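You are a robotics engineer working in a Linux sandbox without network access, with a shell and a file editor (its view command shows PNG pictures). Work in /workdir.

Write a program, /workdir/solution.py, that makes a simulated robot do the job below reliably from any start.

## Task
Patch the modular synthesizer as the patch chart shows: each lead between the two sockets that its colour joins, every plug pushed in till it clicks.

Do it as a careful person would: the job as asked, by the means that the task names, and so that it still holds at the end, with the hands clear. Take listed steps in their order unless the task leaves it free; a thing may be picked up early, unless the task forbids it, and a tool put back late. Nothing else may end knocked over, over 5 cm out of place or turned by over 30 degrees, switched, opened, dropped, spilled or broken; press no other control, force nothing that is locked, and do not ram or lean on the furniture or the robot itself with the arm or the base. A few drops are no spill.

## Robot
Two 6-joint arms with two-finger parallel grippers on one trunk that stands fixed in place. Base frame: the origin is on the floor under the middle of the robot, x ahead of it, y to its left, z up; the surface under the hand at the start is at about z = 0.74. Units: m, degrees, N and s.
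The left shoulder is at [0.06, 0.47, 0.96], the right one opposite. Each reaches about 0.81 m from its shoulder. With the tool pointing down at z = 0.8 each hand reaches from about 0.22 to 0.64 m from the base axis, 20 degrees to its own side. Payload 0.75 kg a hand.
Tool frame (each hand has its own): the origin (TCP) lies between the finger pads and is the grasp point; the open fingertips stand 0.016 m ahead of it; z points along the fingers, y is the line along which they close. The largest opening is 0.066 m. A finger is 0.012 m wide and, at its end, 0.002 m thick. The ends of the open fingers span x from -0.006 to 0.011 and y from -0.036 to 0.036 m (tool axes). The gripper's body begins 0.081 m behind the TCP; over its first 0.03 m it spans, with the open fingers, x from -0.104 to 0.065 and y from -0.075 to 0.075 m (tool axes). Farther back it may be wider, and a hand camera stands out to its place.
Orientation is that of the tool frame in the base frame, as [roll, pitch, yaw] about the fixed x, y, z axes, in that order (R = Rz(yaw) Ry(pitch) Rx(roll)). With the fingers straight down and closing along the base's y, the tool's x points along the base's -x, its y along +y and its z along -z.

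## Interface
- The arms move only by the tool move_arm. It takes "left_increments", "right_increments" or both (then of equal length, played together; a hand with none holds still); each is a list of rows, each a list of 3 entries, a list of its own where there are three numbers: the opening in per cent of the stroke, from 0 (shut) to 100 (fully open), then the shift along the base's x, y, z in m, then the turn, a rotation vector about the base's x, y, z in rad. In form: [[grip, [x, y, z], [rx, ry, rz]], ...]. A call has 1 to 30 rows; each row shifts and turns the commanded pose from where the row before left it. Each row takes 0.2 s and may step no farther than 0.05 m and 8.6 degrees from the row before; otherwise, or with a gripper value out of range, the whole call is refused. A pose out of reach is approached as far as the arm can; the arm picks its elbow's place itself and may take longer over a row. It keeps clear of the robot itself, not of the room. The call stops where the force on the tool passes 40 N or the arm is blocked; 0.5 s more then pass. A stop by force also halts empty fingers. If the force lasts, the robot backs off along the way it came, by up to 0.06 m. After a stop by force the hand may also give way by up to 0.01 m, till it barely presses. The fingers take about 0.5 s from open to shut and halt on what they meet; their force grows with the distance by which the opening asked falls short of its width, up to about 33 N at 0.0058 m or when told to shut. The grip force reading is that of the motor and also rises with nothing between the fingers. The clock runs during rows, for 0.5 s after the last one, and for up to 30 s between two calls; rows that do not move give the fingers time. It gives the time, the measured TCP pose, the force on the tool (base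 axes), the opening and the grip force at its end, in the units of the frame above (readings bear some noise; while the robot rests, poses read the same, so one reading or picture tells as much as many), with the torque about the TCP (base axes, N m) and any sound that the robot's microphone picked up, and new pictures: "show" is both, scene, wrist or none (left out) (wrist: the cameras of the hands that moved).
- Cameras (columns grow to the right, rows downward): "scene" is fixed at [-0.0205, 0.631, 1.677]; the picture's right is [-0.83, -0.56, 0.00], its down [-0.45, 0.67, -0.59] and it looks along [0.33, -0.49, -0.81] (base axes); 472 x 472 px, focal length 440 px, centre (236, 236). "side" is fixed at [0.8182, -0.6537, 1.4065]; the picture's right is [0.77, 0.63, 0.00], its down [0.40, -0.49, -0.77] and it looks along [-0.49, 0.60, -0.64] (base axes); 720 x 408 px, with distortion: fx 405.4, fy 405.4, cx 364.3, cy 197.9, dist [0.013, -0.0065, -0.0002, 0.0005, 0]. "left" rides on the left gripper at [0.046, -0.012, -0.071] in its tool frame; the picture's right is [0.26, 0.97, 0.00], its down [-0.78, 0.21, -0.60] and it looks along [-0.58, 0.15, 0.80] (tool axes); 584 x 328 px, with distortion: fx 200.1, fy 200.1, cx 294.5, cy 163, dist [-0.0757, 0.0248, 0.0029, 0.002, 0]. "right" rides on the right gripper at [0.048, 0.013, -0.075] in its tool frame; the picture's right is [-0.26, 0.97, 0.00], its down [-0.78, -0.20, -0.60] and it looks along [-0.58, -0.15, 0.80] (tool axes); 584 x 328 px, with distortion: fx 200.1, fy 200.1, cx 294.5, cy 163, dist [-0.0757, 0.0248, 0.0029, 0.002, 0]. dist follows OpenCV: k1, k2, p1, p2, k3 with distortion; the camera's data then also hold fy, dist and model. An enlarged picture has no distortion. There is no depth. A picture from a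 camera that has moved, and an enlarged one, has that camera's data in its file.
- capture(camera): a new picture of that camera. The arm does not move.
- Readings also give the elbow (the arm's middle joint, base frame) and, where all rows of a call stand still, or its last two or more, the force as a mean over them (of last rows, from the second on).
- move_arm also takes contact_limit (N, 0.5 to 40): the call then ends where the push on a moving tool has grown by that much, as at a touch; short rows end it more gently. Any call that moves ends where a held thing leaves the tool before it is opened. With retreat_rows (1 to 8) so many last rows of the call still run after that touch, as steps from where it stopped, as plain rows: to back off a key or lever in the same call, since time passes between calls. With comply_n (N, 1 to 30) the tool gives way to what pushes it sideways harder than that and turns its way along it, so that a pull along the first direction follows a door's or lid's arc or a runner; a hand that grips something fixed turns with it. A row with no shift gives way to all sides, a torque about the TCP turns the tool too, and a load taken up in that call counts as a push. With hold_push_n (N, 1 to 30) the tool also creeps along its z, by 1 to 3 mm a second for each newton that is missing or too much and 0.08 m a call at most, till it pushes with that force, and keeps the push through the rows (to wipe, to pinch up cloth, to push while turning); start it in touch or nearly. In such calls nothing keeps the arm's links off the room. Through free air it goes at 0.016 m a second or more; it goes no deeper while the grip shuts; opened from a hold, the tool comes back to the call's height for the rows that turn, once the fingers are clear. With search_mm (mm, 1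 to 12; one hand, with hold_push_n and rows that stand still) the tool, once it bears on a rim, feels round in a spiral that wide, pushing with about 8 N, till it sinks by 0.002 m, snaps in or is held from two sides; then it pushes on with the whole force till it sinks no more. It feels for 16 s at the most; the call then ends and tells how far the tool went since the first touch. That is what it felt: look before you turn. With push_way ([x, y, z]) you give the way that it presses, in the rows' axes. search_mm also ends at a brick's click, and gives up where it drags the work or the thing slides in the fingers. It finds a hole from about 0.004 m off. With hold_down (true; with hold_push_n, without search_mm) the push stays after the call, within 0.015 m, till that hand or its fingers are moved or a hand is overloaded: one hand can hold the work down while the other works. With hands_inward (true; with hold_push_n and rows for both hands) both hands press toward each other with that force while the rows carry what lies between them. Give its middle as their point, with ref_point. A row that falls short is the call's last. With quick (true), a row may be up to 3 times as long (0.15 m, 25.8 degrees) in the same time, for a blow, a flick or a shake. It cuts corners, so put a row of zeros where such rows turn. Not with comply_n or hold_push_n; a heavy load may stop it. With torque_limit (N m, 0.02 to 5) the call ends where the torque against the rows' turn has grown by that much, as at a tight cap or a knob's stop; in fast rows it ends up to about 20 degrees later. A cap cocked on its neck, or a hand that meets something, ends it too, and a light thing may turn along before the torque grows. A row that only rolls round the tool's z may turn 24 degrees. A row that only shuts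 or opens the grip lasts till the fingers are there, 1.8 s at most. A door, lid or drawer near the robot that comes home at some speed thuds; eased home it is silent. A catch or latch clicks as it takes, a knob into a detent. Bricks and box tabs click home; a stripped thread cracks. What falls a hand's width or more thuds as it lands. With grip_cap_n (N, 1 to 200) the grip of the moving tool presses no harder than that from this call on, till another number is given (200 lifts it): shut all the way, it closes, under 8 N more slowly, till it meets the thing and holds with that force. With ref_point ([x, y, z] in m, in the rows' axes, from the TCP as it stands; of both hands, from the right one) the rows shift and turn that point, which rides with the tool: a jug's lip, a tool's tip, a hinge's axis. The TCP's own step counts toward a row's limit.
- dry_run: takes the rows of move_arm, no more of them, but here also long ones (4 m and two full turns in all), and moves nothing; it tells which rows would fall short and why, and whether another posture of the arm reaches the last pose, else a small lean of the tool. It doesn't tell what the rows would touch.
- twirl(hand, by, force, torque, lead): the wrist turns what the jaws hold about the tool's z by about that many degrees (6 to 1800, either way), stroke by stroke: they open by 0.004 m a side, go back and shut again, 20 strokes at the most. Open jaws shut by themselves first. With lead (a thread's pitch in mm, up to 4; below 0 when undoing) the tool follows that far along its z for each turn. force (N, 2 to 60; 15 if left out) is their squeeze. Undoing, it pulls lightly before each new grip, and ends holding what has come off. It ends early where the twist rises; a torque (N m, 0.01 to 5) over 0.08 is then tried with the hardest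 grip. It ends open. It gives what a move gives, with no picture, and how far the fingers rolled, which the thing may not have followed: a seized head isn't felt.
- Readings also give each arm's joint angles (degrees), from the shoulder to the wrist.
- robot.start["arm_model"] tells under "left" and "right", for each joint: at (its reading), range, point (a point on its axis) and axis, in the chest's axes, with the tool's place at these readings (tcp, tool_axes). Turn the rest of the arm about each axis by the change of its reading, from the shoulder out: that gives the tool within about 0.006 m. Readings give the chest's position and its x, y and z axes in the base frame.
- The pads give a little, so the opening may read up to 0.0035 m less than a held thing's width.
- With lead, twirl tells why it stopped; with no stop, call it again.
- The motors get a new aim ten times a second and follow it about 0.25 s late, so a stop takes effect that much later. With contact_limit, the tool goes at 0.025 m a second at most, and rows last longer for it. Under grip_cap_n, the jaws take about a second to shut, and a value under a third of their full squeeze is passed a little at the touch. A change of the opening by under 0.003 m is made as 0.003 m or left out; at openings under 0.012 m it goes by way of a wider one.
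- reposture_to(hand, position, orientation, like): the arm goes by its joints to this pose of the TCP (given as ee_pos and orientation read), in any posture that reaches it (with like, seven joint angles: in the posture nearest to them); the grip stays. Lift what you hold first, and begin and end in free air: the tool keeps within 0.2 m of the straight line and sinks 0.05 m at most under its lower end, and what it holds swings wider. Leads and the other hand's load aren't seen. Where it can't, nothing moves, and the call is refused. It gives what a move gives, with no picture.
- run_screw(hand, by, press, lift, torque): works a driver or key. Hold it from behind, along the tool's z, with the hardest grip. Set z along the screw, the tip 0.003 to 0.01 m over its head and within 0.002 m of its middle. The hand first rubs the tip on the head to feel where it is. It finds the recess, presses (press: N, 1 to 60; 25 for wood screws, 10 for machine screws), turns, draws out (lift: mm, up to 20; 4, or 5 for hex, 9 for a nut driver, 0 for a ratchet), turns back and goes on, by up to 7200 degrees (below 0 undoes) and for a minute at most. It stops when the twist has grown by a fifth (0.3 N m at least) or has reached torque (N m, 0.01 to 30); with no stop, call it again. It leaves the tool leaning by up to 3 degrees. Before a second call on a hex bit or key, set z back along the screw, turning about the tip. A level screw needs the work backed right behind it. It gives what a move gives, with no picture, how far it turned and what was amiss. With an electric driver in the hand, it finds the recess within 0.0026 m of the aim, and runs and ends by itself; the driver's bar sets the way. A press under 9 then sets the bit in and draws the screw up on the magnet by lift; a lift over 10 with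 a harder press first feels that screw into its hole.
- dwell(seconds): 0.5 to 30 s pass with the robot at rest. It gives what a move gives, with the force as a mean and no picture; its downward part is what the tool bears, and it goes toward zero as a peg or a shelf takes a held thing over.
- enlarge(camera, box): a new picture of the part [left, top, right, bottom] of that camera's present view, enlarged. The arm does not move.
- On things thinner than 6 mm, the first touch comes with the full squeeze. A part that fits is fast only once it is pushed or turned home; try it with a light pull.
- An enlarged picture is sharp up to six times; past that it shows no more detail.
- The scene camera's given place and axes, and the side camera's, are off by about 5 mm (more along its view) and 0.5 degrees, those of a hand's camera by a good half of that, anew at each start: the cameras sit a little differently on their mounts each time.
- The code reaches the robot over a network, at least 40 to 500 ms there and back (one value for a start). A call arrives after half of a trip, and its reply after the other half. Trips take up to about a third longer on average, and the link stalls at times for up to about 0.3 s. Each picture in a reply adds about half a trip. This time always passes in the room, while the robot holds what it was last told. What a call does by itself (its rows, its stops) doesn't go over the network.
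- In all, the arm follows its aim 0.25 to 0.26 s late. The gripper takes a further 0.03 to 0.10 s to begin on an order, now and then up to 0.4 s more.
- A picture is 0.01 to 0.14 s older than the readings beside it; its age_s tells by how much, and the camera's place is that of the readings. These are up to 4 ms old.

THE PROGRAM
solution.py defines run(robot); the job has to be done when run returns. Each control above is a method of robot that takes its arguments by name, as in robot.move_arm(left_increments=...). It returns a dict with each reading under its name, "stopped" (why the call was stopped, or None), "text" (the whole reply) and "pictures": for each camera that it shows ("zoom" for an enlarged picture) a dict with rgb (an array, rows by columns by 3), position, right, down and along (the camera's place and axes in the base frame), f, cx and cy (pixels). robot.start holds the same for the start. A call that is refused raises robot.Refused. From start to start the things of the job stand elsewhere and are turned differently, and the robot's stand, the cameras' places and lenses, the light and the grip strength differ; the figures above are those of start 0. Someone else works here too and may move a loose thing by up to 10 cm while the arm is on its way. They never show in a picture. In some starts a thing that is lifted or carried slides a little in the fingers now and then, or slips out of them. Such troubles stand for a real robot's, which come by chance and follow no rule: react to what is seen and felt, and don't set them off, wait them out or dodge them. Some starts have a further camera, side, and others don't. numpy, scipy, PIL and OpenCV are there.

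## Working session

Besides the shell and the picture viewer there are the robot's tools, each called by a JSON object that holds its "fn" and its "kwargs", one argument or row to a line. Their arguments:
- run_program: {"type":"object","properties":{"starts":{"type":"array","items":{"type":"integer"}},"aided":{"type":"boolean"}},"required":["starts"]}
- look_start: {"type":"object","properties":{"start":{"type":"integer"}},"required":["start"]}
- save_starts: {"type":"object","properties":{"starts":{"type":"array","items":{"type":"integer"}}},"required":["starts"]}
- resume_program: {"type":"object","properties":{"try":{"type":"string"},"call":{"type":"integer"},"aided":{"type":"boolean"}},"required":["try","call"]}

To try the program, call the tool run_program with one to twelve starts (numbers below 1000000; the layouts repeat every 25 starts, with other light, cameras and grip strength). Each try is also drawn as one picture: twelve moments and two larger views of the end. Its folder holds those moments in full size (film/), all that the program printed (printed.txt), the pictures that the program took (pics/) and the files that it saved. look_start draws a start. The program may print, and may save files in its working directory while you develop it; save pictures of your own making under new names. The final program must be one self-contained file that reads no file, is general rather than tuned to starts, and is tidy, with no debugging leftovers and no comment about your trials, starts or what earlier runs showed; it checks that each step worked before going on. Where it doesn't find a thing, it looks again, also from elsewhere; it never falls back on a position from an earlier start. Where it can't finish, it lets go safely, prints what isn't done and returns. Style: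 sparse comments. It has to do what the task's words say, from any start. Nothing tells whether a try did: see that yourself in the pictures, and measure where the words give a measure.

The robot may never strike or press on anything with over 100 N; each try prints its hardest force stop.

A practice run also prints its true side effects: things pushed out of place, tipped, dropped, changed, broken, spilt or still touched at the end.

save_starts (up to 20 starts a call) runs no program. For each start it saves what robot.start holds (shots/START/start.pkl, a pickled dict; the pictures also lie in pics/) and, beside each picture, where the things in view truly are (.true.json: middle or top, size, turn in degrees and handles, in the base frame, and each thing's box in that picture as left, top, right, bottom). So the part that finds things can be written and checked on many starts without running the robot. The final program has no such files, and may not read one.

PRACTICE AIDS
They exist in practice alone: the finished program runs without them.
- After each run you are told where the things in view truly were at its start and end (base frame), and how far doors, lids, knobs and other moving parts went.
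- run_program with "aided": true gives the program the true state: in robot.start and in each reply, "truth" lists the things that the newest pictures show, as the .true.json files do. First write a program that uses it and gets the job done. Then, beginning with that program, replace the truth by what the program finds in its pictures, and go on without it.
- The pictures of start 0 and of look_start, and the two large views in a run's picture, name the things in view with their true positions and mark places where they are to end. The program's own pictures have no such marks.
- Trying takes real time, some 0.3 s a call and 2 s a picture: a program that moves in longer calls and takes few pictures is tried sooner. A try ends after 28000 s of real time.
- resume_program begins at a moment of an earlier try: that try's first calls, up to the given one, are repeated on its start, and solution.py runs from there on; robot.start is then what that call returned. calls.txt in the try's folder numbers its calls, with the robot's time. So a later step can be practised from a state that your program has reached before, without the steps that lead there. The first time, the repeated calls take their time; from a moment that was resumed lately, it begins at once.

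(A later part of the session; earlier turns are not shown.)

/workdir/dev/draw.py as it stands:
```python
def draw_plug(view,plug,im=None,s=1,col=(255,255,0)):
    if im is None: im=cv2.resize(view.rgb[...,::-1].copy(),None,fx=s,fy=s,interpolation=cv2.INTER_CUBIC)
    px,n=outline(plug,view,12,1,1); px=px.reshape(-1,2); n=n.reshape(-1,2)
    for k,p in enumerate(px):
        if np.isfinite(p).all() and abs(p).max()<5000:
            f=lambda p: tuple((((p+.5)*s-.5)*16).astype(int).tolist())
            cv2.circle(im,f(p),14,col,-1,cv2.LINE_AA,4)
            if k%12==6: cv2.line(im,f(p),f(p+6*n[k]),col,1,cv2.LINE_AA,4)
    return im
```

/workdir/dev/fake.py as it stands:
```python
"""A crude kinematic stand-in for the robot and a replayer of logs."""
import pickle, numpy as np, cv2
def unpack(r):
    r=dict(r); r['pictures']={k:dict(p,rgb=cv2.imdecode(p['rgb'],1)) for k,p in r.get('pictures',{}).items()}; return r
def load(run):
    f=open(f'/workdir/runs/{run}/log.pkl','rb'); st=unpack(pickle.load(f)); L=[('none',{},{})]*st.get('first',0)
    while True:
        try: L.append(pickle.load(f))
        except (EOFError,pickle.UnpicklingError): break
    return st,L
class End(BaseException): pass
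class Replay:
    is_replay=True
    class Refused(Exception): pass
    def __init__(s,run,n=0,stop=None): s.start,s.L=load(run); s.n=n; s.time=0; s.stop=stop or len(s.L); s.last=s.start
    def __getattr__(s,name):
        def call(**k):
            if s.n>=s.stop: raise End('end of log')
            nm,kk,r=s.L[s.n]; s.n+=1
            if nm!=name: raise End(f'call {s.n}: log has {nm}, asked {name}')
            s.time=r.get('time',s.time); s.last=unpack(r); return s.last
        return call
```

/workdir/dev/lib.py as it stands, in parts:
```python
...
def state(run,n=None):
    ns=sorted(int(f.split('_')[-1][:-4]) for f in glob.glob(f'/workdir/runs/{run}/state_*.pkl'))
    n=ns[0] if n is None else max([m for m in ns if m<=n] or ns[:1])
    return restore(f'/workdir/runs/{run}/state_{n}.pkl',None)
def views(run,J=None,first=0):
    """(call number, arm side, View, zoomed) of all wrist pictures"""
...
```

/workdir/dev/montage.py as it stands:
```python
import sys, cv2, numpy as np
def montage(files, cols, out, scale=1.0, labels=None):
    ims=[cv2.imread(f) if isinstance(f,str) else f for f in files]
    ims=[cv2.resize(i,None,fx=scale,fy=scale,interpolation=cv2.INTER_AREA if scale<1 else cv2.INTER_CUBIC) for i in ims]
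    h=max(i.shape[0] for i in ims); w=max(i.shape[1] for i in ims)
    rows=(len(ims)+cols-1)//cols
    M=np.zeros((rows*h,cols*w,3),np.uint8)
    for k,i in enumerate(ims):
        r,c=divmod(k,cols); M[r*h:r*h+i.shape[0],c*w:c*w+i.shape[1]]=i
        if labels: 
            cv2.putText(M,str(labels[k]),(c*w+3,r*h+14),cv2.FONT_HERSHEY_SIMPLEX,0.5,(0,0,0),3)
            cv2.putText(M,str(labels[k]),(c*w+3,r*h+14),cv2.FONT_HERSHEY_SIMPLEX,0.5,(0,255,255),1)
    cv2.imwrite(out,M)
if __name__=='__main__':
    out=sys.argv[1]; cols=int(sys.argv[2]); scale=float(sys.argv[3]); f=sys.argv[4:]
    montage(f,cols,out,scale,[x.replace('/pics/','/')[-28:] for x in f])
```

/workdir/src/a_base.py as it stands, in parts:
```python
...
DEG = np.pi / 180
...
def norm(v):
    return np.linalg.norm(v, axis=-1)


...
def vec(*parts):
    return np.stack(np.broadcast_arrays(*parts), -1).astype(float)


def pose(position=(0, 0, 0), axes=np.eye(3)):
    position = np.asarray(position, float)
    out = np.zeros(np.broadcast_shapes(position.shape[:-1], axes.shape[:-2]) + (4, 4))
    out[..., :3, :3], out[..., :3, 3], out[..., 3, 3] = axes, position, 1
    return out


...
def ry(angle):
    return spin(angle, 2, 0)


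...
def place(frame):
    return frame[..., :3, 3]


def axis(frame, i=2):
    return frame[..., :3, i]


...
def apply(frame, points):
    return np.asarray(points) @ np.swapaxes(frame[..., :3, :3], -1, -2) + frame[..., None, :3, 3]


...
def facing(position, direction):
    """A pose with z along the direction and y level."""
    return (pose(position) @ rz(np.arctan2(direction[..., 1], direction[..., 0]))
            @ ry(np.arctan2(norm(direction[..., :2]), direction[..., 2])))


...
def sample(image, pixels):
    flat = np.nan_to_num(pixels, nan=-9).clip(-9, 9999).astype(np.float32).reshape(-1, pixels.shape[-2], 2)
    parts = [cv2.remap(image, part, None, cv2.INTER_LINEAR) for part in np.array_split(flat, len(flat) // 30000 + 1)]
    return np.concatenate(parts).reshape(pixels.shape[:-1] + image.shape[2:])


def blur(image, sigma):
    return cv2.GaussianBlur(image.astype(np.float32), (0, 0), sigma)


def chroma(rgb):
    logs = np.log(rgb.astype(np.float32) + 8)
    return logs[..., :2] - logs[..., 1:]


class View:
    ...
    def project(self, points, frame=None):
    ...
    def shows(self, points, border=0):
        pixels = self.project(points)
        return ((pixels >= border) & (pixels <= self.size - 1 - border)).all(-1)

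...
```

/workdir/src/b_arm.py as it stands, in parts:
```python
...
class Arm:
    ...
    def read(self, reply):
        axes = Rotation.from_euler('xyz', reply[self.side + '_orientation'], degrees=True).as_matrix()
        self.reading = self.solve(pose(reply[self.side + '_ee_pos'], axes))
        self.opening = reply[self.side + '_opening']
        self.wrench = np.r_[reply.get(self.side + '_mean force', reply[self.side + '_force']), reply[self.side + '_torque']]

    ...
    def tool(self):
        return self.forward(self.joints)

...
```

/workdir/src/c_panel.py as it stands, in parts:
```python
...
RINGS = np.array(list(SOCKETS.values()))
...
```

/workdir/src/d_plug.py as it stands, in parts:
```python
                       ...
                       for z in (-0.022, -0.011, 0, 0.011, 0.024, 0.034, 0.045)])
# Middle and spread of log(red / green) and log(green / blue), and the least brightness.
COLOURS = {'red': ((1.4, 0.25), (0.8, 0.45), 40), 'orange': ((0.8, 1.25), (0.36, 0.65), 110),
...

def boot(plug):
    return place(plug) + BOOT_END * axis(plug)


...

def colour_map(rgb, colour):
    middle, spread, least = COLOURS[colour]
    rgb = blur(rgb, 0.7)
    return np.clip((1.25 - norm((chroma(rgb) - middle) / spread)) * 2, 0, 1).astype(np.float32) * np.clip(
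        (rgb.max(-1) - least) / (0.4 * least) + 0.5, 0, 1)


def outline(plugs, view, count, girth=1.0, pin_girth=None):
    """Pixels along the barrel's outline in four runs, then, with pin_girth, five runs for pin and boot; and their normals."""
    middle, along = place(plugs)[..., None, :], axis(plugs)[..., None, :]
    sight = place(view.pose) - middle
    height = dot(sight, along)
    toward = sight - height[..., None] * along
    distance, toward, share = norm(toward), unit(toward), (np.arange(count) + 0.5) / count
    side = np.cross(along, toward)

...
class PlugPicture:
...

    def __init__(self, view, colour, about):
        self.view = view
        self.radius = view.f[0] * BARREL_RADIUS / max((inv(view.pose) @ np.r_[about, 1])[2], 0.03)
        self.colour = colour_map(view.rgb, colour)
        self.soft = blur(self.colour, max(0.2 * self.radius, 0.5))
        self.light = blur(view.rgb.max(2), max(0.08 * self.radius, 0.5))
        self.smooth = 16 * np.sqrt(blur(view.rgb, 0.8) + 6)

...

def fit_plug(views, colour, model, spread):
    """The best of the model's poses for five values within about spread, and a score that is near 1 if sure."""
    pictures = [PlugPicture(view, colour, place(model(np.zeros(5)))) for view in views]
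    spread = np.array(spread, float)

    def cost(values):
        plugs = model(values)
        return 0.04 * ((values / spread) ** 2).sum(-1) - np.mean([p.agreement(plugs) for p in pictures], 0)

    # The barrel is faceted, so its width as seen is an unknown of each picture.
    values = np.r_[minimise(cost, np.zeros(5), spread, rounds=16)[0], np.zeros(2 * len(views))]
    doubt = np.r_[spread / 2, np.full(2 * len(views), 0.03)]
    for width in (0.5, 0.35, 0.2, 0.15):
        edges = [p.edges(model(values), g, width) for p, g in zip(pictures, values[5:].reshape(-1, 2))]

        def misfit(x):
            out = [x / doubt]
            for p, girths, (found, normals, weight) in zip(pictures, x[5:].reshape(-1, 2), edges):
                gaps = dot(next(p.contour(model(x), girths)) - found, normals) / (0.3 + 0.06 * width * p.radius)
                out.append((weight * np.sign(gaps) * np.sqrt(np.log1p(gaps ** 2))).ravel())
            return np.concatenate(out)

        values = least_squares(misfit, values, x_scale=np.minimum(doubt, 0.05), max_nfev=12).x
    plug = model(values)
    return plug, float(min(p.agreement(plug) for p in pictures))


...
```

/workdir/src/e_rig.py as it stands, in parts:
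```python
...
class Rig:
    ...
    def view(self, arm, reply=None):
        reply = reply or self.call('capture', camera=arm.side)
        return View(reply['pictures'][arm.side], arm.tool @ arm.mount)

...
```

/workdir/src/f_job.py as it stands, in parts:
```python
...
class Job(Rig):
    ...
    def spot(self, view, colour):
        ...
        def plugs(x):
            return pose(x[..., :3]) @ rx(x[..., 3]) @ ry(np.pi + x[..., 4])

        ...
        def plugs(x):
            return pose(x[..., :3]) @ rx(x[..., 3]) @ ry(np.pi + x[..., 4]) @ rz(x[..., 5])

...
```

View /workdir/view/m1.png

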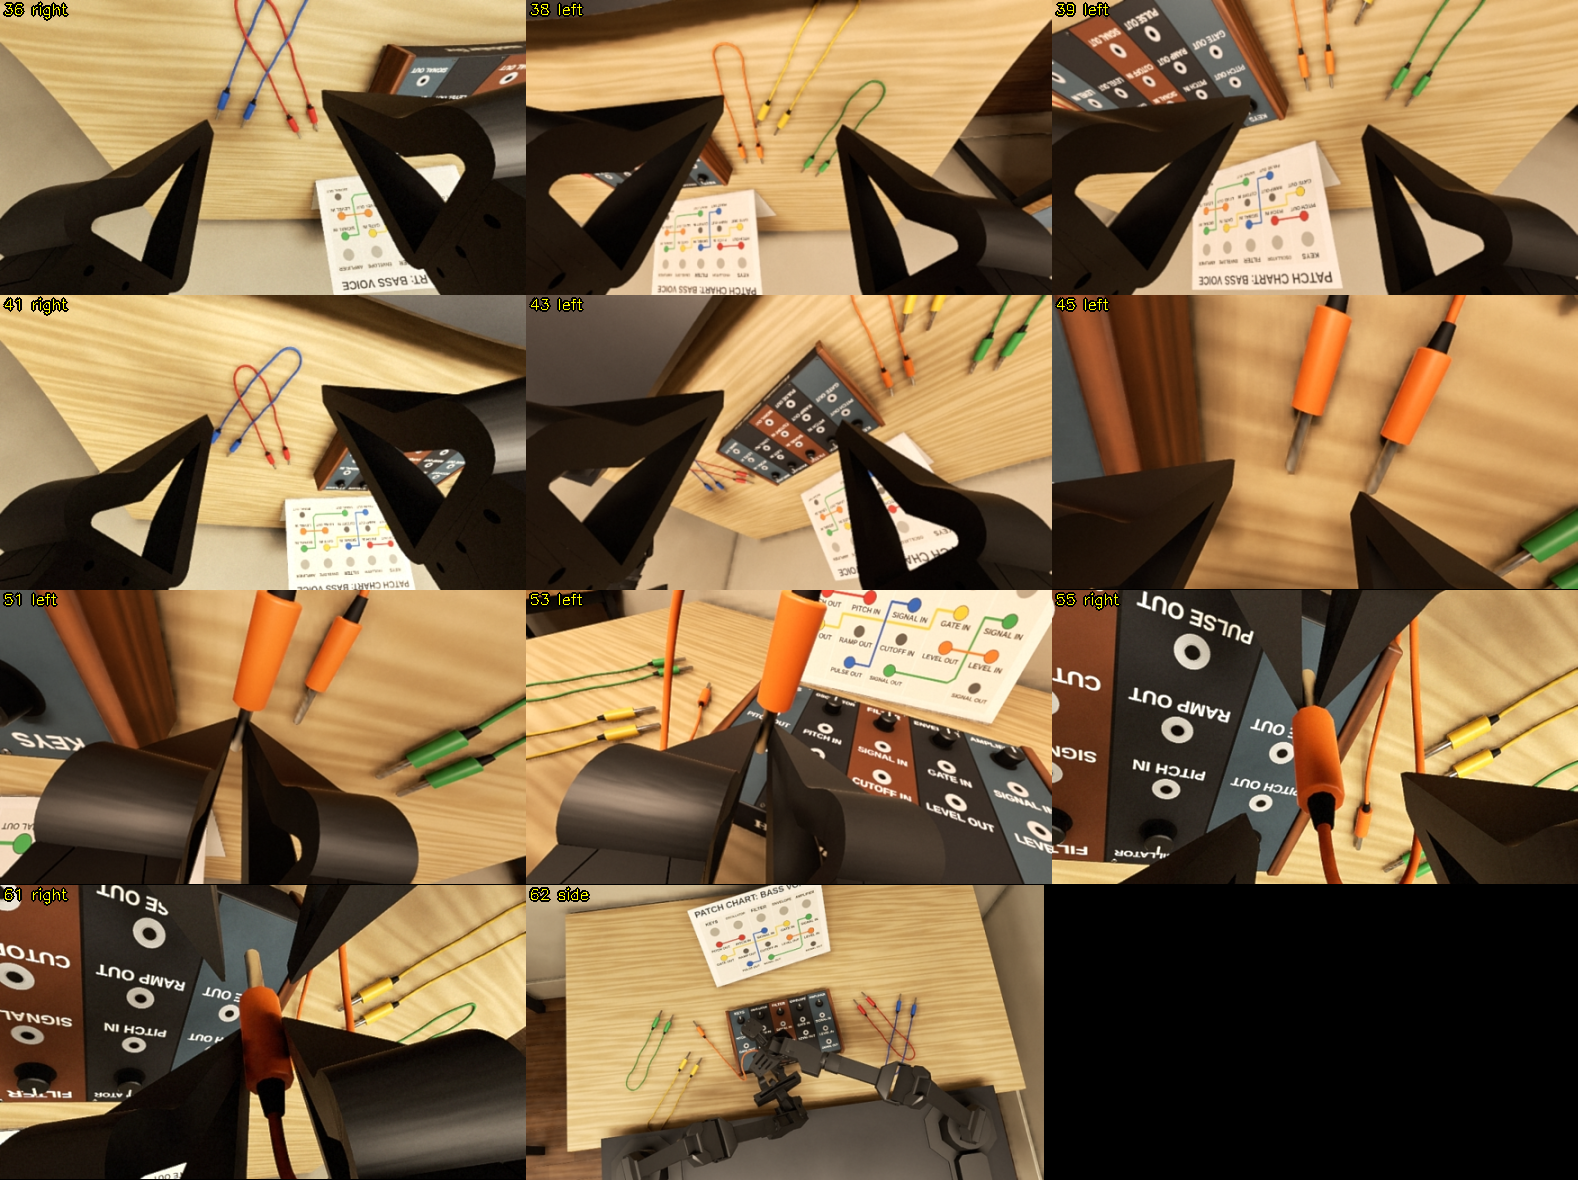

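```bash
cd /workdir; cat > dev/c3.py <<'E'
from lib import *
Wh={}
for run in ['013_start11']+[f'014_start{s}' for s in (0,6,7,16,21)]:
    J=state(run); W={'left':[],'right':[]}
    for i,side,v,z in views(run,J):
        if i>23: break
        if i<5: continue
        t=np.linspace(0,6.28,12,endpoint=False)
        pts=apply(J.panel,(RINGS[:,None]+0.006*vec(np.cos(t),np.sin(t),0)).reshape(-1,3))
        c=sample(v.rgb.astype(np.float32),v.project(pts)); c=c[c.min(1)>100]
        if len(c)>20: W[side].append(np.percentile(c,75,axis=0))
    for side in W:
        Wh[int(run.split('t')[-1]),side]=np.median(W[side],0); print(run,side,np.median(W[side],0),np.std(W[side],0),len(W[side]))
pickle.dump(Wh,open('dev/white.pkl','wb'))
E
python3 dev/c3.py
```

```text
013_start11 left [249.92 227.17 209.26] [ 9.47 13.03 12.04] 7
013_start11 right [250.91 244.72 232.32] [7.48 8.54 8.47] 8
014_start0 left [193.78 188.3  180.9 ] [12.75 12.18 11.72] 7
014_start0 right [216.53 209.6  201.64] [9.75 9.08 8.93] 7
014_start6 left [183.91 175.12 163.44] [13.79 13.39 12.9 ] 7
014_start6 right [215.98 210.92 201.27] [11.52 11.95 11.7 ] 8
014_start7 left [218.42 219.86 215.98] [11.9  11.99 11.85] 7
014_start7 right [233.08 228.16 221.85] [6.17 5.96 6.05] 7
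014_start16 left [219.56 215.2  206.92] [6.26 6.37 6.07] 7
014_start16 right [200.17 195.58 184.88] [7.76 7.73 7.21] 7
014_start21 left [208.9  198.34 192.95] [6.96 6.71 6.33] 7
014_start21 right [219.14 211.69 206.8 ] [7.01 5.9  5.89] 8
```

```bash
cd /workdir; cat > dev/c4.py <<'E'
from lib import *
D=pickle.load(open('dev/barrel_px.pkl','rb')); Wh=pickle.load(open('dev/white.pkl','rb'))
J=state('013_start11')
extra=[]
holds={51:('left',[37.89,0.22,6.4],-80.87),53:('left',[37.7,.11,6.62],-81.12),61:('right',[5.08,-.03,8.59],24.24)}
bg=[]
for i,side,v,z in views('013_start11',J,26):
    plug=None
    if i in holds: plug=getattr(J,side).tool@pose(np.array(holds[i][1])/1000)@ry(holds[i][2]*DEG)
    if i==45: plug=facing(np.array([479.97,247.62,744.79])/1000,np.array([0.99,-0.09,0.07]))
    if plug is not None:
        px,n=outline(plug,v,12); m=np.zeros(v.rgb.shape[:2],np.uint8); cv2.fillConvexPoly(m,cv2.convexHull(px.reshape(-1,2).astype(np.int32)),1)
        m=cv2.erode(m,np.ones((7,7))); D.append((11,i,side,'orange',blur(v.rgb,0.7)[m>0],plug))
pickle.dump(D,open('dev/barrel_px2.pkl','wb'))
for run in ['013_start11']+[f'014_start{s}' for s in (0,6,7,16,21)]:
    J=state(run); s=int(run.split('t')[-1])
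    for i,side,v,z in views(run,J):
        if 5<i<20 and i%2: bg.append((s,side,blur(v.rgb,0.7)[:130:3,::3].reshape(-1,3)))
pickle.dump(bg,open('dev/bg_px.pkl','wb'))
E
python3 dev/c4.py
cat > dev/c5.py <<'E'
from lib import *
D=pickle.load(open('dev/barrel_px2.pkl','rb')); Wh=pickle.load(open('dev/white.pkl','rb')); bg=pickle.load(open('dev/bg_px.pkl','rb'))
def feat(px,w,M,c):
    t=px/w if w is not None else px/215
    L=np.log((t+c)/np.maximum(M-t,0.1)); return L[:,0]-L[:,1],L[:,1]-L[:,2]
ims=[]
for useW,M,c in ((0,1.45,0.02),(1,1.35,0.02),(1,1.25,0.02),(1,1.35,0.04)):
    im=np.full((800,800,3),255,np.uint8)
    def put(u,v,col):
        x=((u+2)*160).astype(int).clip(0,799); y=(799-(v+2)*160).astype(int).clip(0,799); im[y,x]=col
    for g in range(0,800,160): im[g]=220; im[:,g]=220
    for s,side,px in bg: px=px[px.max(1)>35][::5]; put(*feat(px,Wh[s,side] if useW else None,M,c),(150,150,150))
    for s,i,side,cc,px,_ in D:
        px=px[px.max(1)>35][::4]
        put(*feat(px,Wh[s,side] if useW else None,M,c),dict(red=(0,0,255),orange=(0,128,255),yellow=(0,200,200),green=(0,160,0),blue=(255,0,0))[cc] if not(s==11 and i==61) else (0,0,0))
    ims.append(im)
cv2.imwrite('view/m1.png',np.vstack([np.hstack(ims[:2]),np.hstack(ims[2:])]))
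E
python3 dev/c5.py
```

```text
(no output)
```

View /workdir/view/m1.png

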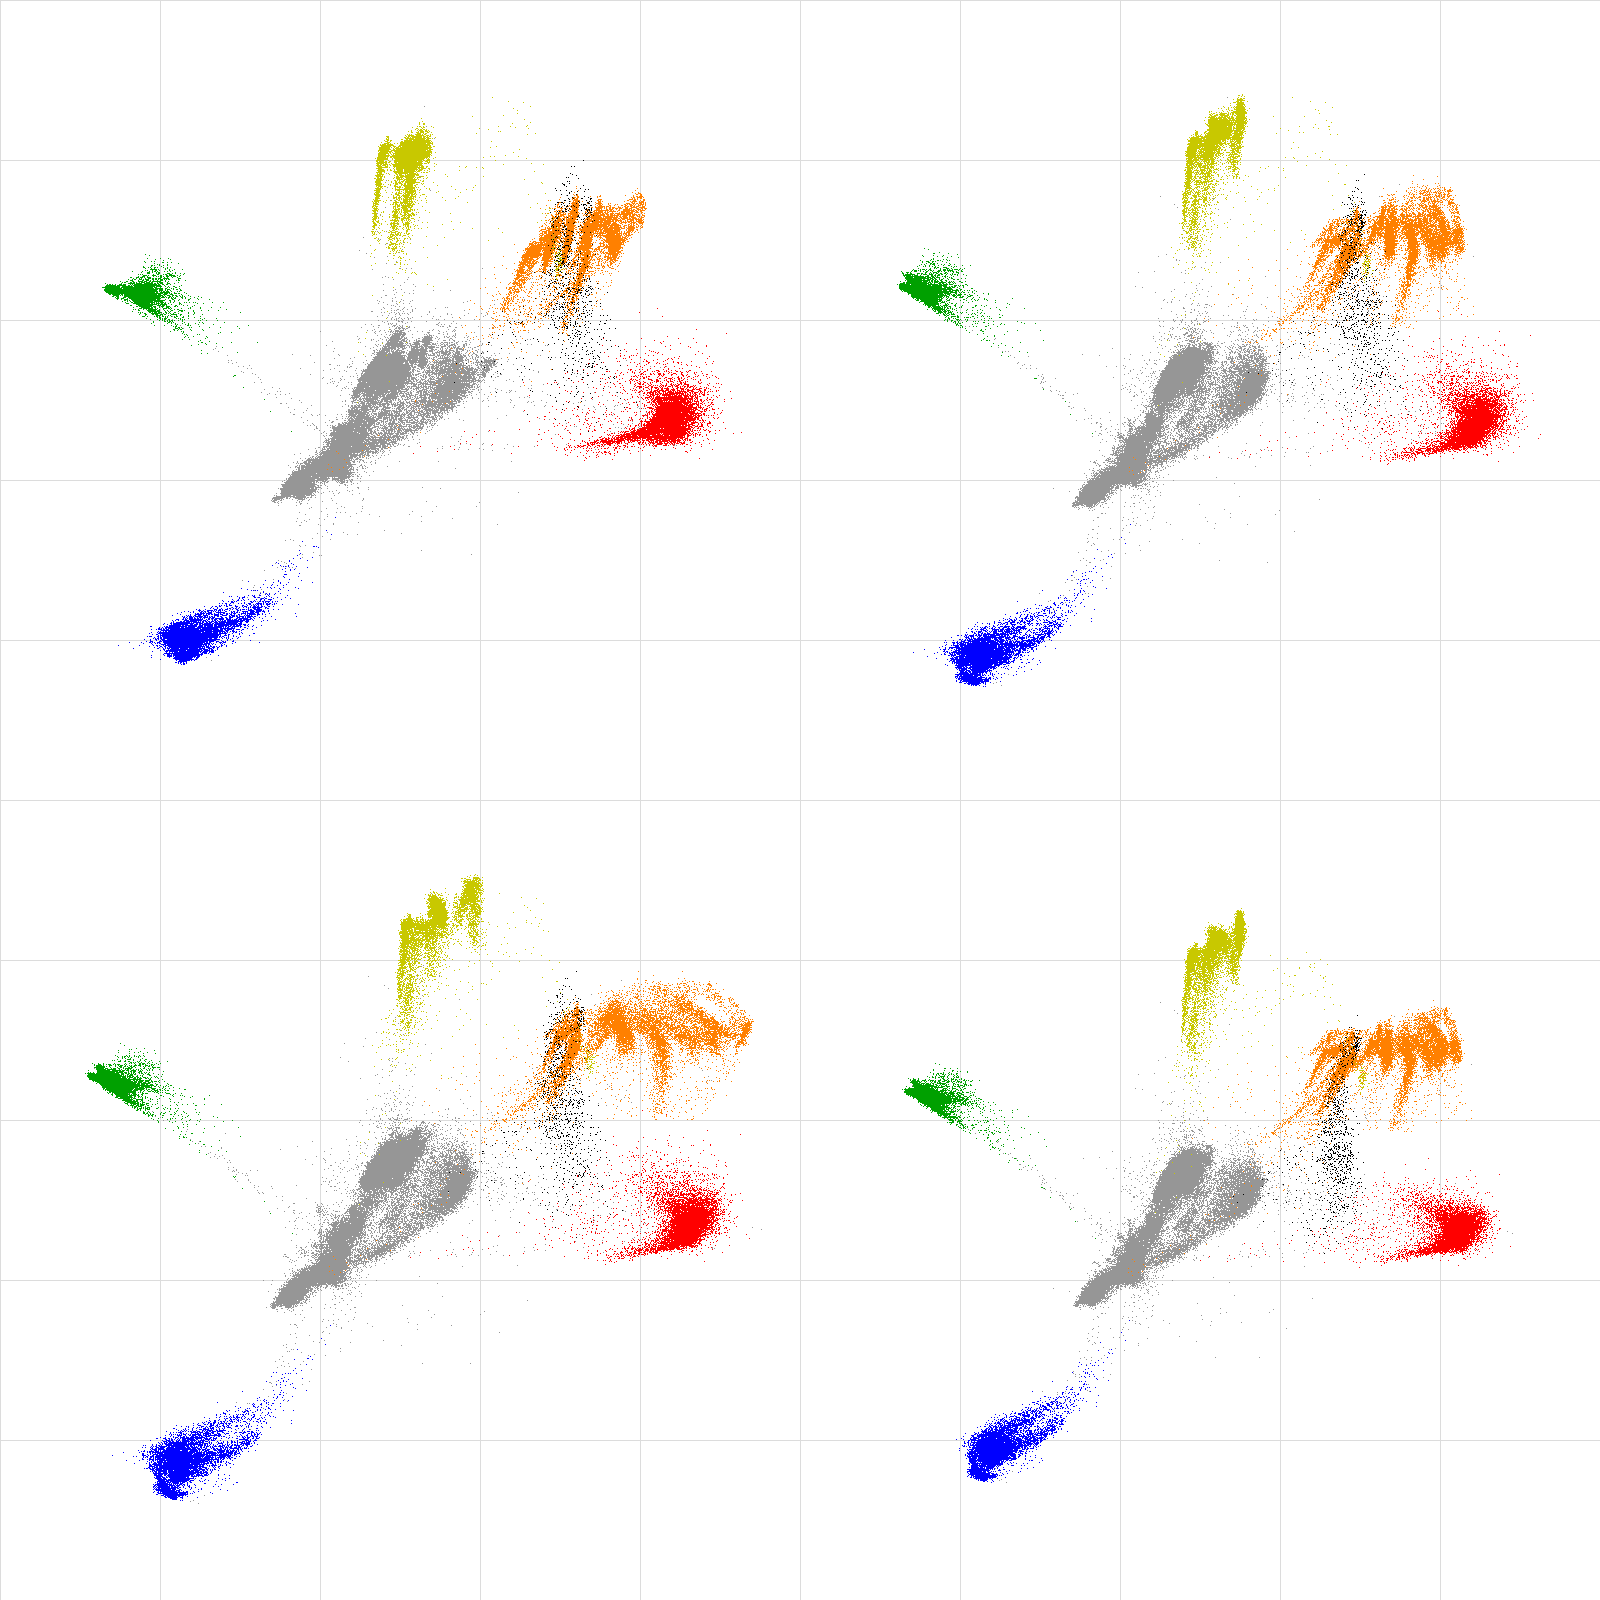

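```bash
cd /workdir; python3 - <<'E'
import re
p='src/a_base.py'; s=open(p).read()
s=s.replace('''def chroma(rgb):
    logs = np.log(rgb.astype(np.float32) + 8)
''','''def chroma(rgb):
    """The logarithms of red / green and green / blue, with the camera's tone curve taken out."""
    rgb = rgb.astype(np.float32)
    logs = np.log((rgb + 4) / (315 - rgb))
''')
open(p,'w').write(s)
p='src/d_plug.py'; s=open(p).read()
a=s.index('# Middle and spread'); b=s.index('def boot')
s=s[:a]+'''# Middle and spread of each colour's chroma.
COLOURS = {'red': ((2.05, 0.4), (0.75, 0.4)), 'orange': ((1.6, 1.45), (0.55, 0.55)), 'yellow': ((0.55, 1.95), (0.4, 0.7)),
           'green': ((-1.0, 1.1), (0.8, 0.6)), 'blue': ((-0.75, -0.95), (0.6, 0.5))}


'''+s[b:]
a=s.index('def colour_map'); b=s.index('def outline')
s=s[:a]+'''def colour_map(rgb, colour):
    middle, spread = COLOURS[colour]
    rgb = blur(rgb, 0.7)
    grain = 2.5 / (np.minimum(rgb[..., :2], rgb[..., 1:]) + 4)
    gap = norm((chroma(rgb) - middle) / (spread + grain)).astype(np.float32)
    return np.clip(2.5 - 2 * gap, 0, 1) * np.clip(rgb.max(-1) / 15 - 1, 0, 1)


'''+s[b:]
open(p,'w').write(s)
E
cat > dev/c6.py <<'E'
from lib import *
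run=sys.argv[1]; sel=[int(x) for x in sys.argv[2].split(',')]
ims=[];lab=[]
for i,side,v,z in views(run):
    if i in sel:
        out=np.zeros(v.rgb.shape,np.float32)
        for c,col in dict(red=(0,0,255),orange=(0,128,255),yellow=(0,255,255),green=(0,200,0),blue=(255,60,0)).items():
            out+=colour_map(v.rgb,c)[...,None]*np.float32(col)
        ims.append(out.clip(0,255).astype(np.uint8)); lab.append(str(i))
montage(ims,3,'view/m1.png',0.8,lab)
E
python3 dev/c6.py 013_start11 36,38,39,43,45,51,53,55,61
```

```text
(no output)
```

View /workdir/view/m1.png

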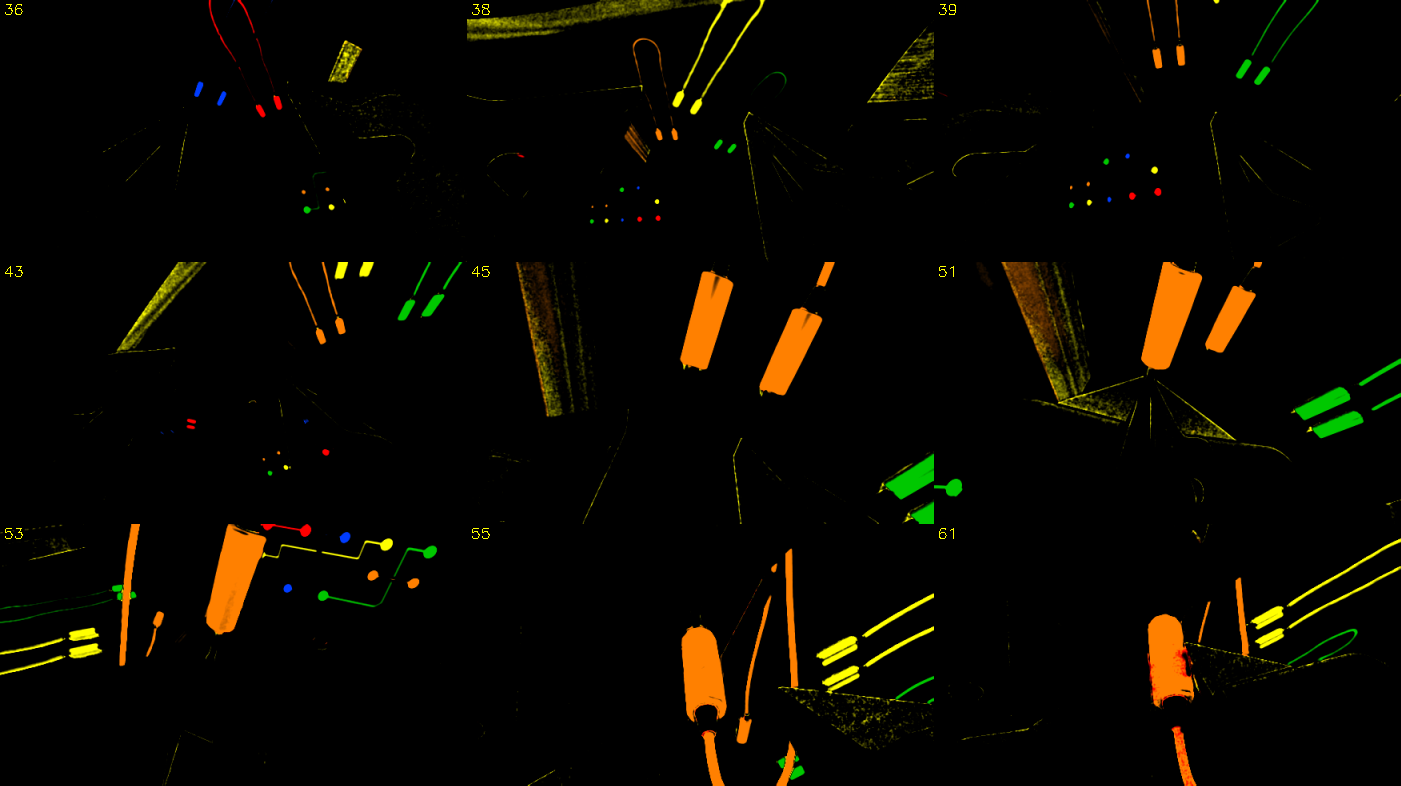

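```bash
cd /workdir; cat > dev/c7.py <<'E'
from lib import *
for i,side,v,z in views('013_start11'):
    if i in (36,38,43,45,51,55,61):
        m=colour_map(v.rgb,'yellow'); b=blur(v.rgb,0.7); px=b[(m>0.5)&(b.max(2)<130)]
        o=np.argsort(px[:,0]); print(i,len(px),[px[o[int(q*len(o))]].round().tolist() for q in (0.1,0.3,0.5,0.7,0.9)])
D=pickle.load(open('dev/barrel_px2.pkl','rb'))
for s,i,side,c,px,_ in D:
    if s==11 or (s in(0,21)):
        o=np.argsort(px.max(1)); print(s,i,c,[px[o[int(q*len(o))-10:int(q*len(o))+10]].mean(0).round().tolist() for q in (0.06,0.2,0.5,0.7,0.9)])
E
python3 dev/c7.py
```

```text
36 496 [[38.0, 27.0, 6.0], [52.0, 21.0, 3.0], [55.0, 26.0, 5.0], [57.0, 27.0, 6.0], [61.0, 28.0, 6.0]]
38 989 [[34.0, 12.0, 0.0], [53.0, 29.0, 7.0], [55.0, 30.0, 8.0], [60.0, 34.0, 10.0], [68.0, 39.0, 12.0]]
43 932 [[42.0, 21.0, 5.0], [47.0, 25.0, 6.0], [51.0, 28.0, 8.0], [56.0, 31.0, 9.0], [65.0, 37.0, 11.0]]
45 219 [[30.0, 16.0, 3.0], [36.0, 18.0, 3.0], [40.0, 21.0, 5.0], [48.0, 27.0, 6.0], [61.0, 28.0, 6.0]]
51 558 [[37.0, 17.0, 3.0], [42.0, 19.0, 3.0], [47.0, 23.0, 5.0], [53.0, 27.0, 6.0], [60.0, 33.0, 9.0]]
55 338 [[32.0, 17.0, 3.0], [40.0, 22.0, 6.0], [53.0, 33.0, 2.0], [105.0, 82.0, 22.0], [125.0, 83.0, 14.0]]
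61 227 [[29.0, 16.0, 4.0], [34.0, 17.0, 4.0], [42.0, 24.0, 6.0], [107.0, 67.0, 11.0], [127.0, 88.0, 27.0]]
0 40 orange [[157.0, 57.0, 11.0], [176.0, 69.0, 14.0], [188.0, 80.0, 20.0], [191.0, 84.0, 22.0], [193.0, 87.0, 24.0]]
0 40 orange [[167.0, 63.0, 12.0], [180.0, 72.0, 15.0], [191.0, 83.0, 21.0], [195.0, 88.0, 24.0], [198.0, 91.0, 26.0]]
0 42 yellow [[153.0, 105.0, 17.0], [169.0, 122.0, 19.0], [187.0, 145.0, 30.0], [191.0, 150.0, 32.0], [193.0, 152.0, 33.0]]
0 42 yellow [[165.0, 117.0, 22.0], [180.0, 135.0, 24.0], [191.0, 150.0, 31.0], [195.0, 157.0, 34.0], [197.0, 160.0, 36.0]]
0 44 green [[28.0, 70.0, 20.0], [32.0, 82.0, 28.0], [42.0, 104.0, 40.0], [44.0, 108.0, 43.0], [45.0, 111.0, 44.0]]
0 44 green [[38.0, 80.0, 29.0], [39.0, 94.0, 35.0], [43.0, 106.0, 42.0], [45.0, 110.0, 45.0], [47.0, 113.0, 47.0]]
0 49 red [[90.0, 11.0, 5.0], [114.0, 15.0, 8.0], [147.0, 25.0, 15.0], [154.0, 28.0, 19.0], [159.0, 32.0, 23.0]]
0 49 red [[106.0, 15.0, 7.0], [131.0, 19.0, 11.0], [158.0, 28.0, 18.0], [164.0, 31.0, 21.0], [168.0, 35.0, 25.0]]
0 51 blue [[13.0, 23.0, 52.0], [16.0, 36.0, 82.0], [28.0, 59.0, 122.0], [39.0, 70.0, 136.0], [59.0, 85.0, 148.0]]
0 51 blue [[18.0, 32.0, 66.0], [16.0, 42.0, 91.0], [27.0, 58.0, 121.0], [37.0, 66.0, 131.0], [55.0, 81.0, 142.0]]
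21 40 orange [[194.0, 72.0, 16.0], [210.0, 85.0, 20.0], [222.0, 99.0, 30.0], [226.0, 105.0, 38.0], [229.0, 112.0, 47.0]]
21 40 orange [[184.0, 68.0, 15.0], [202.0, 78.0, 17.0], [216.0, 91.0, 25.0], [220.0, 96.0, 28.0], [223.0, 99.0, 30.0]]
21 42 yellow [[186.0, 133.0, 25.0], [201.0, 151.0, 31.0], [213.0, 168.0, 40.0], [216.0, 175.0, 48.0], [220.0, 180.0, 59.0]]
21 42 yellow [[193.0, 142.0, 27.0], [201.0, 152.0, 31.0], [211.0, 167.0, 40.0], [214.0, 172.0, 44.0], [216.0, 175.0, 51.0]]
21 44 green [[35.0, 85.0, 30.0], [42.0, 101.0, 39.0], [48.0, 115.0, 47.0], [50.0, 119.0, 50.0], [54.0, 121.0, 54.0]]
21 44 green [[42.0, 93.0, 36.0], [43.0, 104.0, 41.0], [49.0, 117.0, 49.0], [51.0, 122.0, 52.0], [57.0, 127.0, 57.0]]
21 49 red [[80.0, 10.0, 4.0], [106.0, 13.0, 7.0], [144.0, 23.0, 15.0], [156.0, 29.0, 21.0], [160.0, 31.0, 23.0]]
21 49 red [[87.0, 12.0, 5.0], [112.0, 15.0, 9.0], [145.0, 24.0, 16.0], [152.0, 27.0, 19.0], [158.0, 31.0, 23.0]]
21 51 blue [[10.0, 17.0, 43.0], [11.0, 29.0, 70.0], [19.0, 45.0, 104.0], [24.0, 52.0, 114.0], [25.0, 54.0, 119.0]]
21 51 blue [[15.0, 26.0, 55.0], [17.0, 36.0, 79.0], [19.0, 45.0, 103.0], [22.0, 49.0, 111.0], [24.0, 53.0, 116.0]]
11 45 orange [[237.0, 98.0, 22.0], [250.0, 112.0, 29.0], [255.0, 136.0, 50.0], [255.0, 139.0, 54.0], [255.0, 148.0, 64.0]]
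11 51 orange [[223.0, 93.0, 19.0], [236.0, 110.0, 28.0], [245.0, 125.0, 36.0], [249.0, 134.0, 42.0], [252.0, 141.0, 50.0]]
11 53 orange [[220.0, 81.0, 17.0], [238.0, 96.0, 20.0], [254.0, 131.0, 38.0], [255.0, 140.0, 45.0], [255.0, 134.0, 39.0]]
11 61 orange [[3.0, 2.0, 2.0], [53.0, 9.0, 2.0], [78.0, 19.0, 4.0], [97.0, 26.0, 4.0], [157.0, 53.0, 8.0]]
```

```bash
cd /workdir; python3 - <<'E'
p='src/d_plug.py'; s=open(p).read()
a=s.index('# Middle and spread'); b=s.index('def boot')
s=s[:a]+'''# Middle and spread of each colour's chroma, and its least brightness unless the fingers shade it.
COLOURS = {'red': ((2.05, 0.4), (0.75, 0.4), 35), 'orange': ((1.6, 1.45), (0.55, 0.55), 80),
           'yellow': ((0.5, 1.95), (0.42, 0.7), 85), 'green': ((-1.0, 1.1), (0.8, 0.6), 25),
           'blue': ((-0.75, -0.95), (0.6, 0.55), 25)}


'''+s[b:]
a=s.index('def colour_map'); b=s.index('def outline')
s=s[:a]+'''def colour_map(rgb, colour, shaded=False):
    middle, spread, least = COLOURS[colour]
    rgb = blur(rgb, 0.7)
    grain = 2.5 / (np.minimum(rgb[..., :2], rgb[..., 1:]) + 4)
    gap = norm((chroma(rgb) - middle) / (spread + grain)).astype(np.float32)
    return np.clip(2.5 - 2 * gap, 0, 1) * np.clip(2 * rgb.max(-1) / (22 if shaded else least) - 1.5, 0, 1)


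'''+s[b:]
s=s.replace("def __init__(self, view, colour, about):","def __init__(self, view, colour, about, shaded):").replace("self.colour = colour_map(view.rgb, colour)\n","self.colour = colour_map(view.rgb, colour, shaded)\n")
s=s.replace("def fit_plug(views, colour, model, spread):","def fit_plug(views, colour, model, spread, shaded=False):").replace("place(model(np.zeros(5)))) for view","place(model(np.zeros(5))), shaded) for view")
open(p,'w').write(s)
E
cat > dev/c8.py <<'E'
from lib import *
import time
for run in [f'014_start{s}' for s in (0,6,7,16,21)]:
    T=pickle.load(open(f'runs/{run}/plugs.pkl','rb')); J=state(run); J.last_seen={}
    for i,side,v,z in views(run,J,28):
        if z: continue
        t0=time.time(); line=f'{run} {i}'
        for c in COLOURS:
            P=np.array([t['centre'] for t in T if t['name'].startswith(c)])
            vis=[p for p in P if v.shows(p,6) and sample(v.rgb,v.project(p[None])).max()>50]
            F=J.spot(v,c); good=[f for f in F if norm(P-place(f)-0.01*axis(f)).min()<0.016 and axis(f)[0]>0.6]
            if vis or F: line+=f' | {c} {len(good)}/{len(vis)}'+(f' BAD{len(F)-len(good)}' if len(F)>len(good) else '')
        print(line,round(time.time()-t0,1))
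E
python3 dev/c8.py
```

```text
014_start0 37 | yellow 2/2 | green 2/2 1.3
014_start0 38 | orange 2/2 | green 2/2 1.2
014_start0 39 | orange 2/2 | green 0/1 BAD1 1.2
014_start0 41 | yellow 2/2 | green 1/1 0.9
014_start0 43 | orange 1/1 | green 2/2 0.9
014_start0 46 | red 2/2 | blue 2/2 1.2
014_start0 47 | blue 2/2 0.6
014_start0 48 | red 2/2 | blue 2/2 1.2
014_start0 50 | blue 2/2 1.1
014_start6 37 | orange 2/2 | yellow 2/2 | green 2/2 1.7
014_start6 38 | yellow 2/2 | green 2/2 1.4
014_start6 39 | orange 2/2 | yellow 1/1 | green 2/2 2.6
014_start6 41 | yellow 2/2 | green 2/2 1.2
014_start6 43 | green 2/2 0.7
014_start6 46 | red 2/2 | blue 0/1 0.7
014_start6 47 | blue 2/2 0.7
014_start6 48 | red 2/2 | orange 0/2 | blue 2/2 1.4
014_start6 50 | blue 2/2 0.7
014_start7 37 | orange 0/2 | yellow 2/2 | green 2/2 2.4
014_start7 38 | yellow 2/2 | green 2/2 1.2
014_start7 39 | orange 2/2 | yellow 1/1 | green 2/2 2.2
014_start7 41 | yellow 2/2 0.7
014_start7 43 | green 2/2 1.4
014_start7 46 | red 1/1 | blue 2/2 1.4
014_start7 47 | red 0/2 0.8
014_start7 48 | red 2/2 0.7
014_start7 50 | red 2/1 | blue 2/2 1.6
014_start16 39 | orange 1/1 | yellow 2/2 | green 2/2 1.6
014_start16 40 | orange 2/2 | green 2/2 1.2
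014_start16 41 | orange 2/2 | green 2/2 1.3
014_start16 43 | orange 2/2 | yellow 2/2 | green 2/2 1.8
014_start16 45 | orange 1/1 | green 2/2 1.8
014_start16 48 | red 1/1 | blue 0/2 0.5
014_start16 49 | red 2/2 | blue 2/2 1.4
014_start16 50 | red 2/2 | blue 2/2 1.3
014_start16 52 | red 1/2 BAD1 | blue 2/2 1.4
014_start21 37 | orange 1/2 | yellow 2/2 | green 2/2 2.1
014_start21 38 | orange 0/2 BAD1 | yellow 1/2 | green 2/2 2.1
014_start21 39 | red 0/1 | orange 2/2 | yellow 0/1 | green 2/1 1.9
014_start21 41 | yellow 2/2 | green 0/0 BAD2 2.7
014_start21 43 | green 2/2 0.6
014_start21 46 | red 1/1 | blue 2/2 1.1
014_start21 47 | red 2/2 | blue 2/2 1.2
014_start21 48 | red 2/2 | blue 2/2 1.2
014_start21 50 | red 2/2 | blue 2/2 1.3
```

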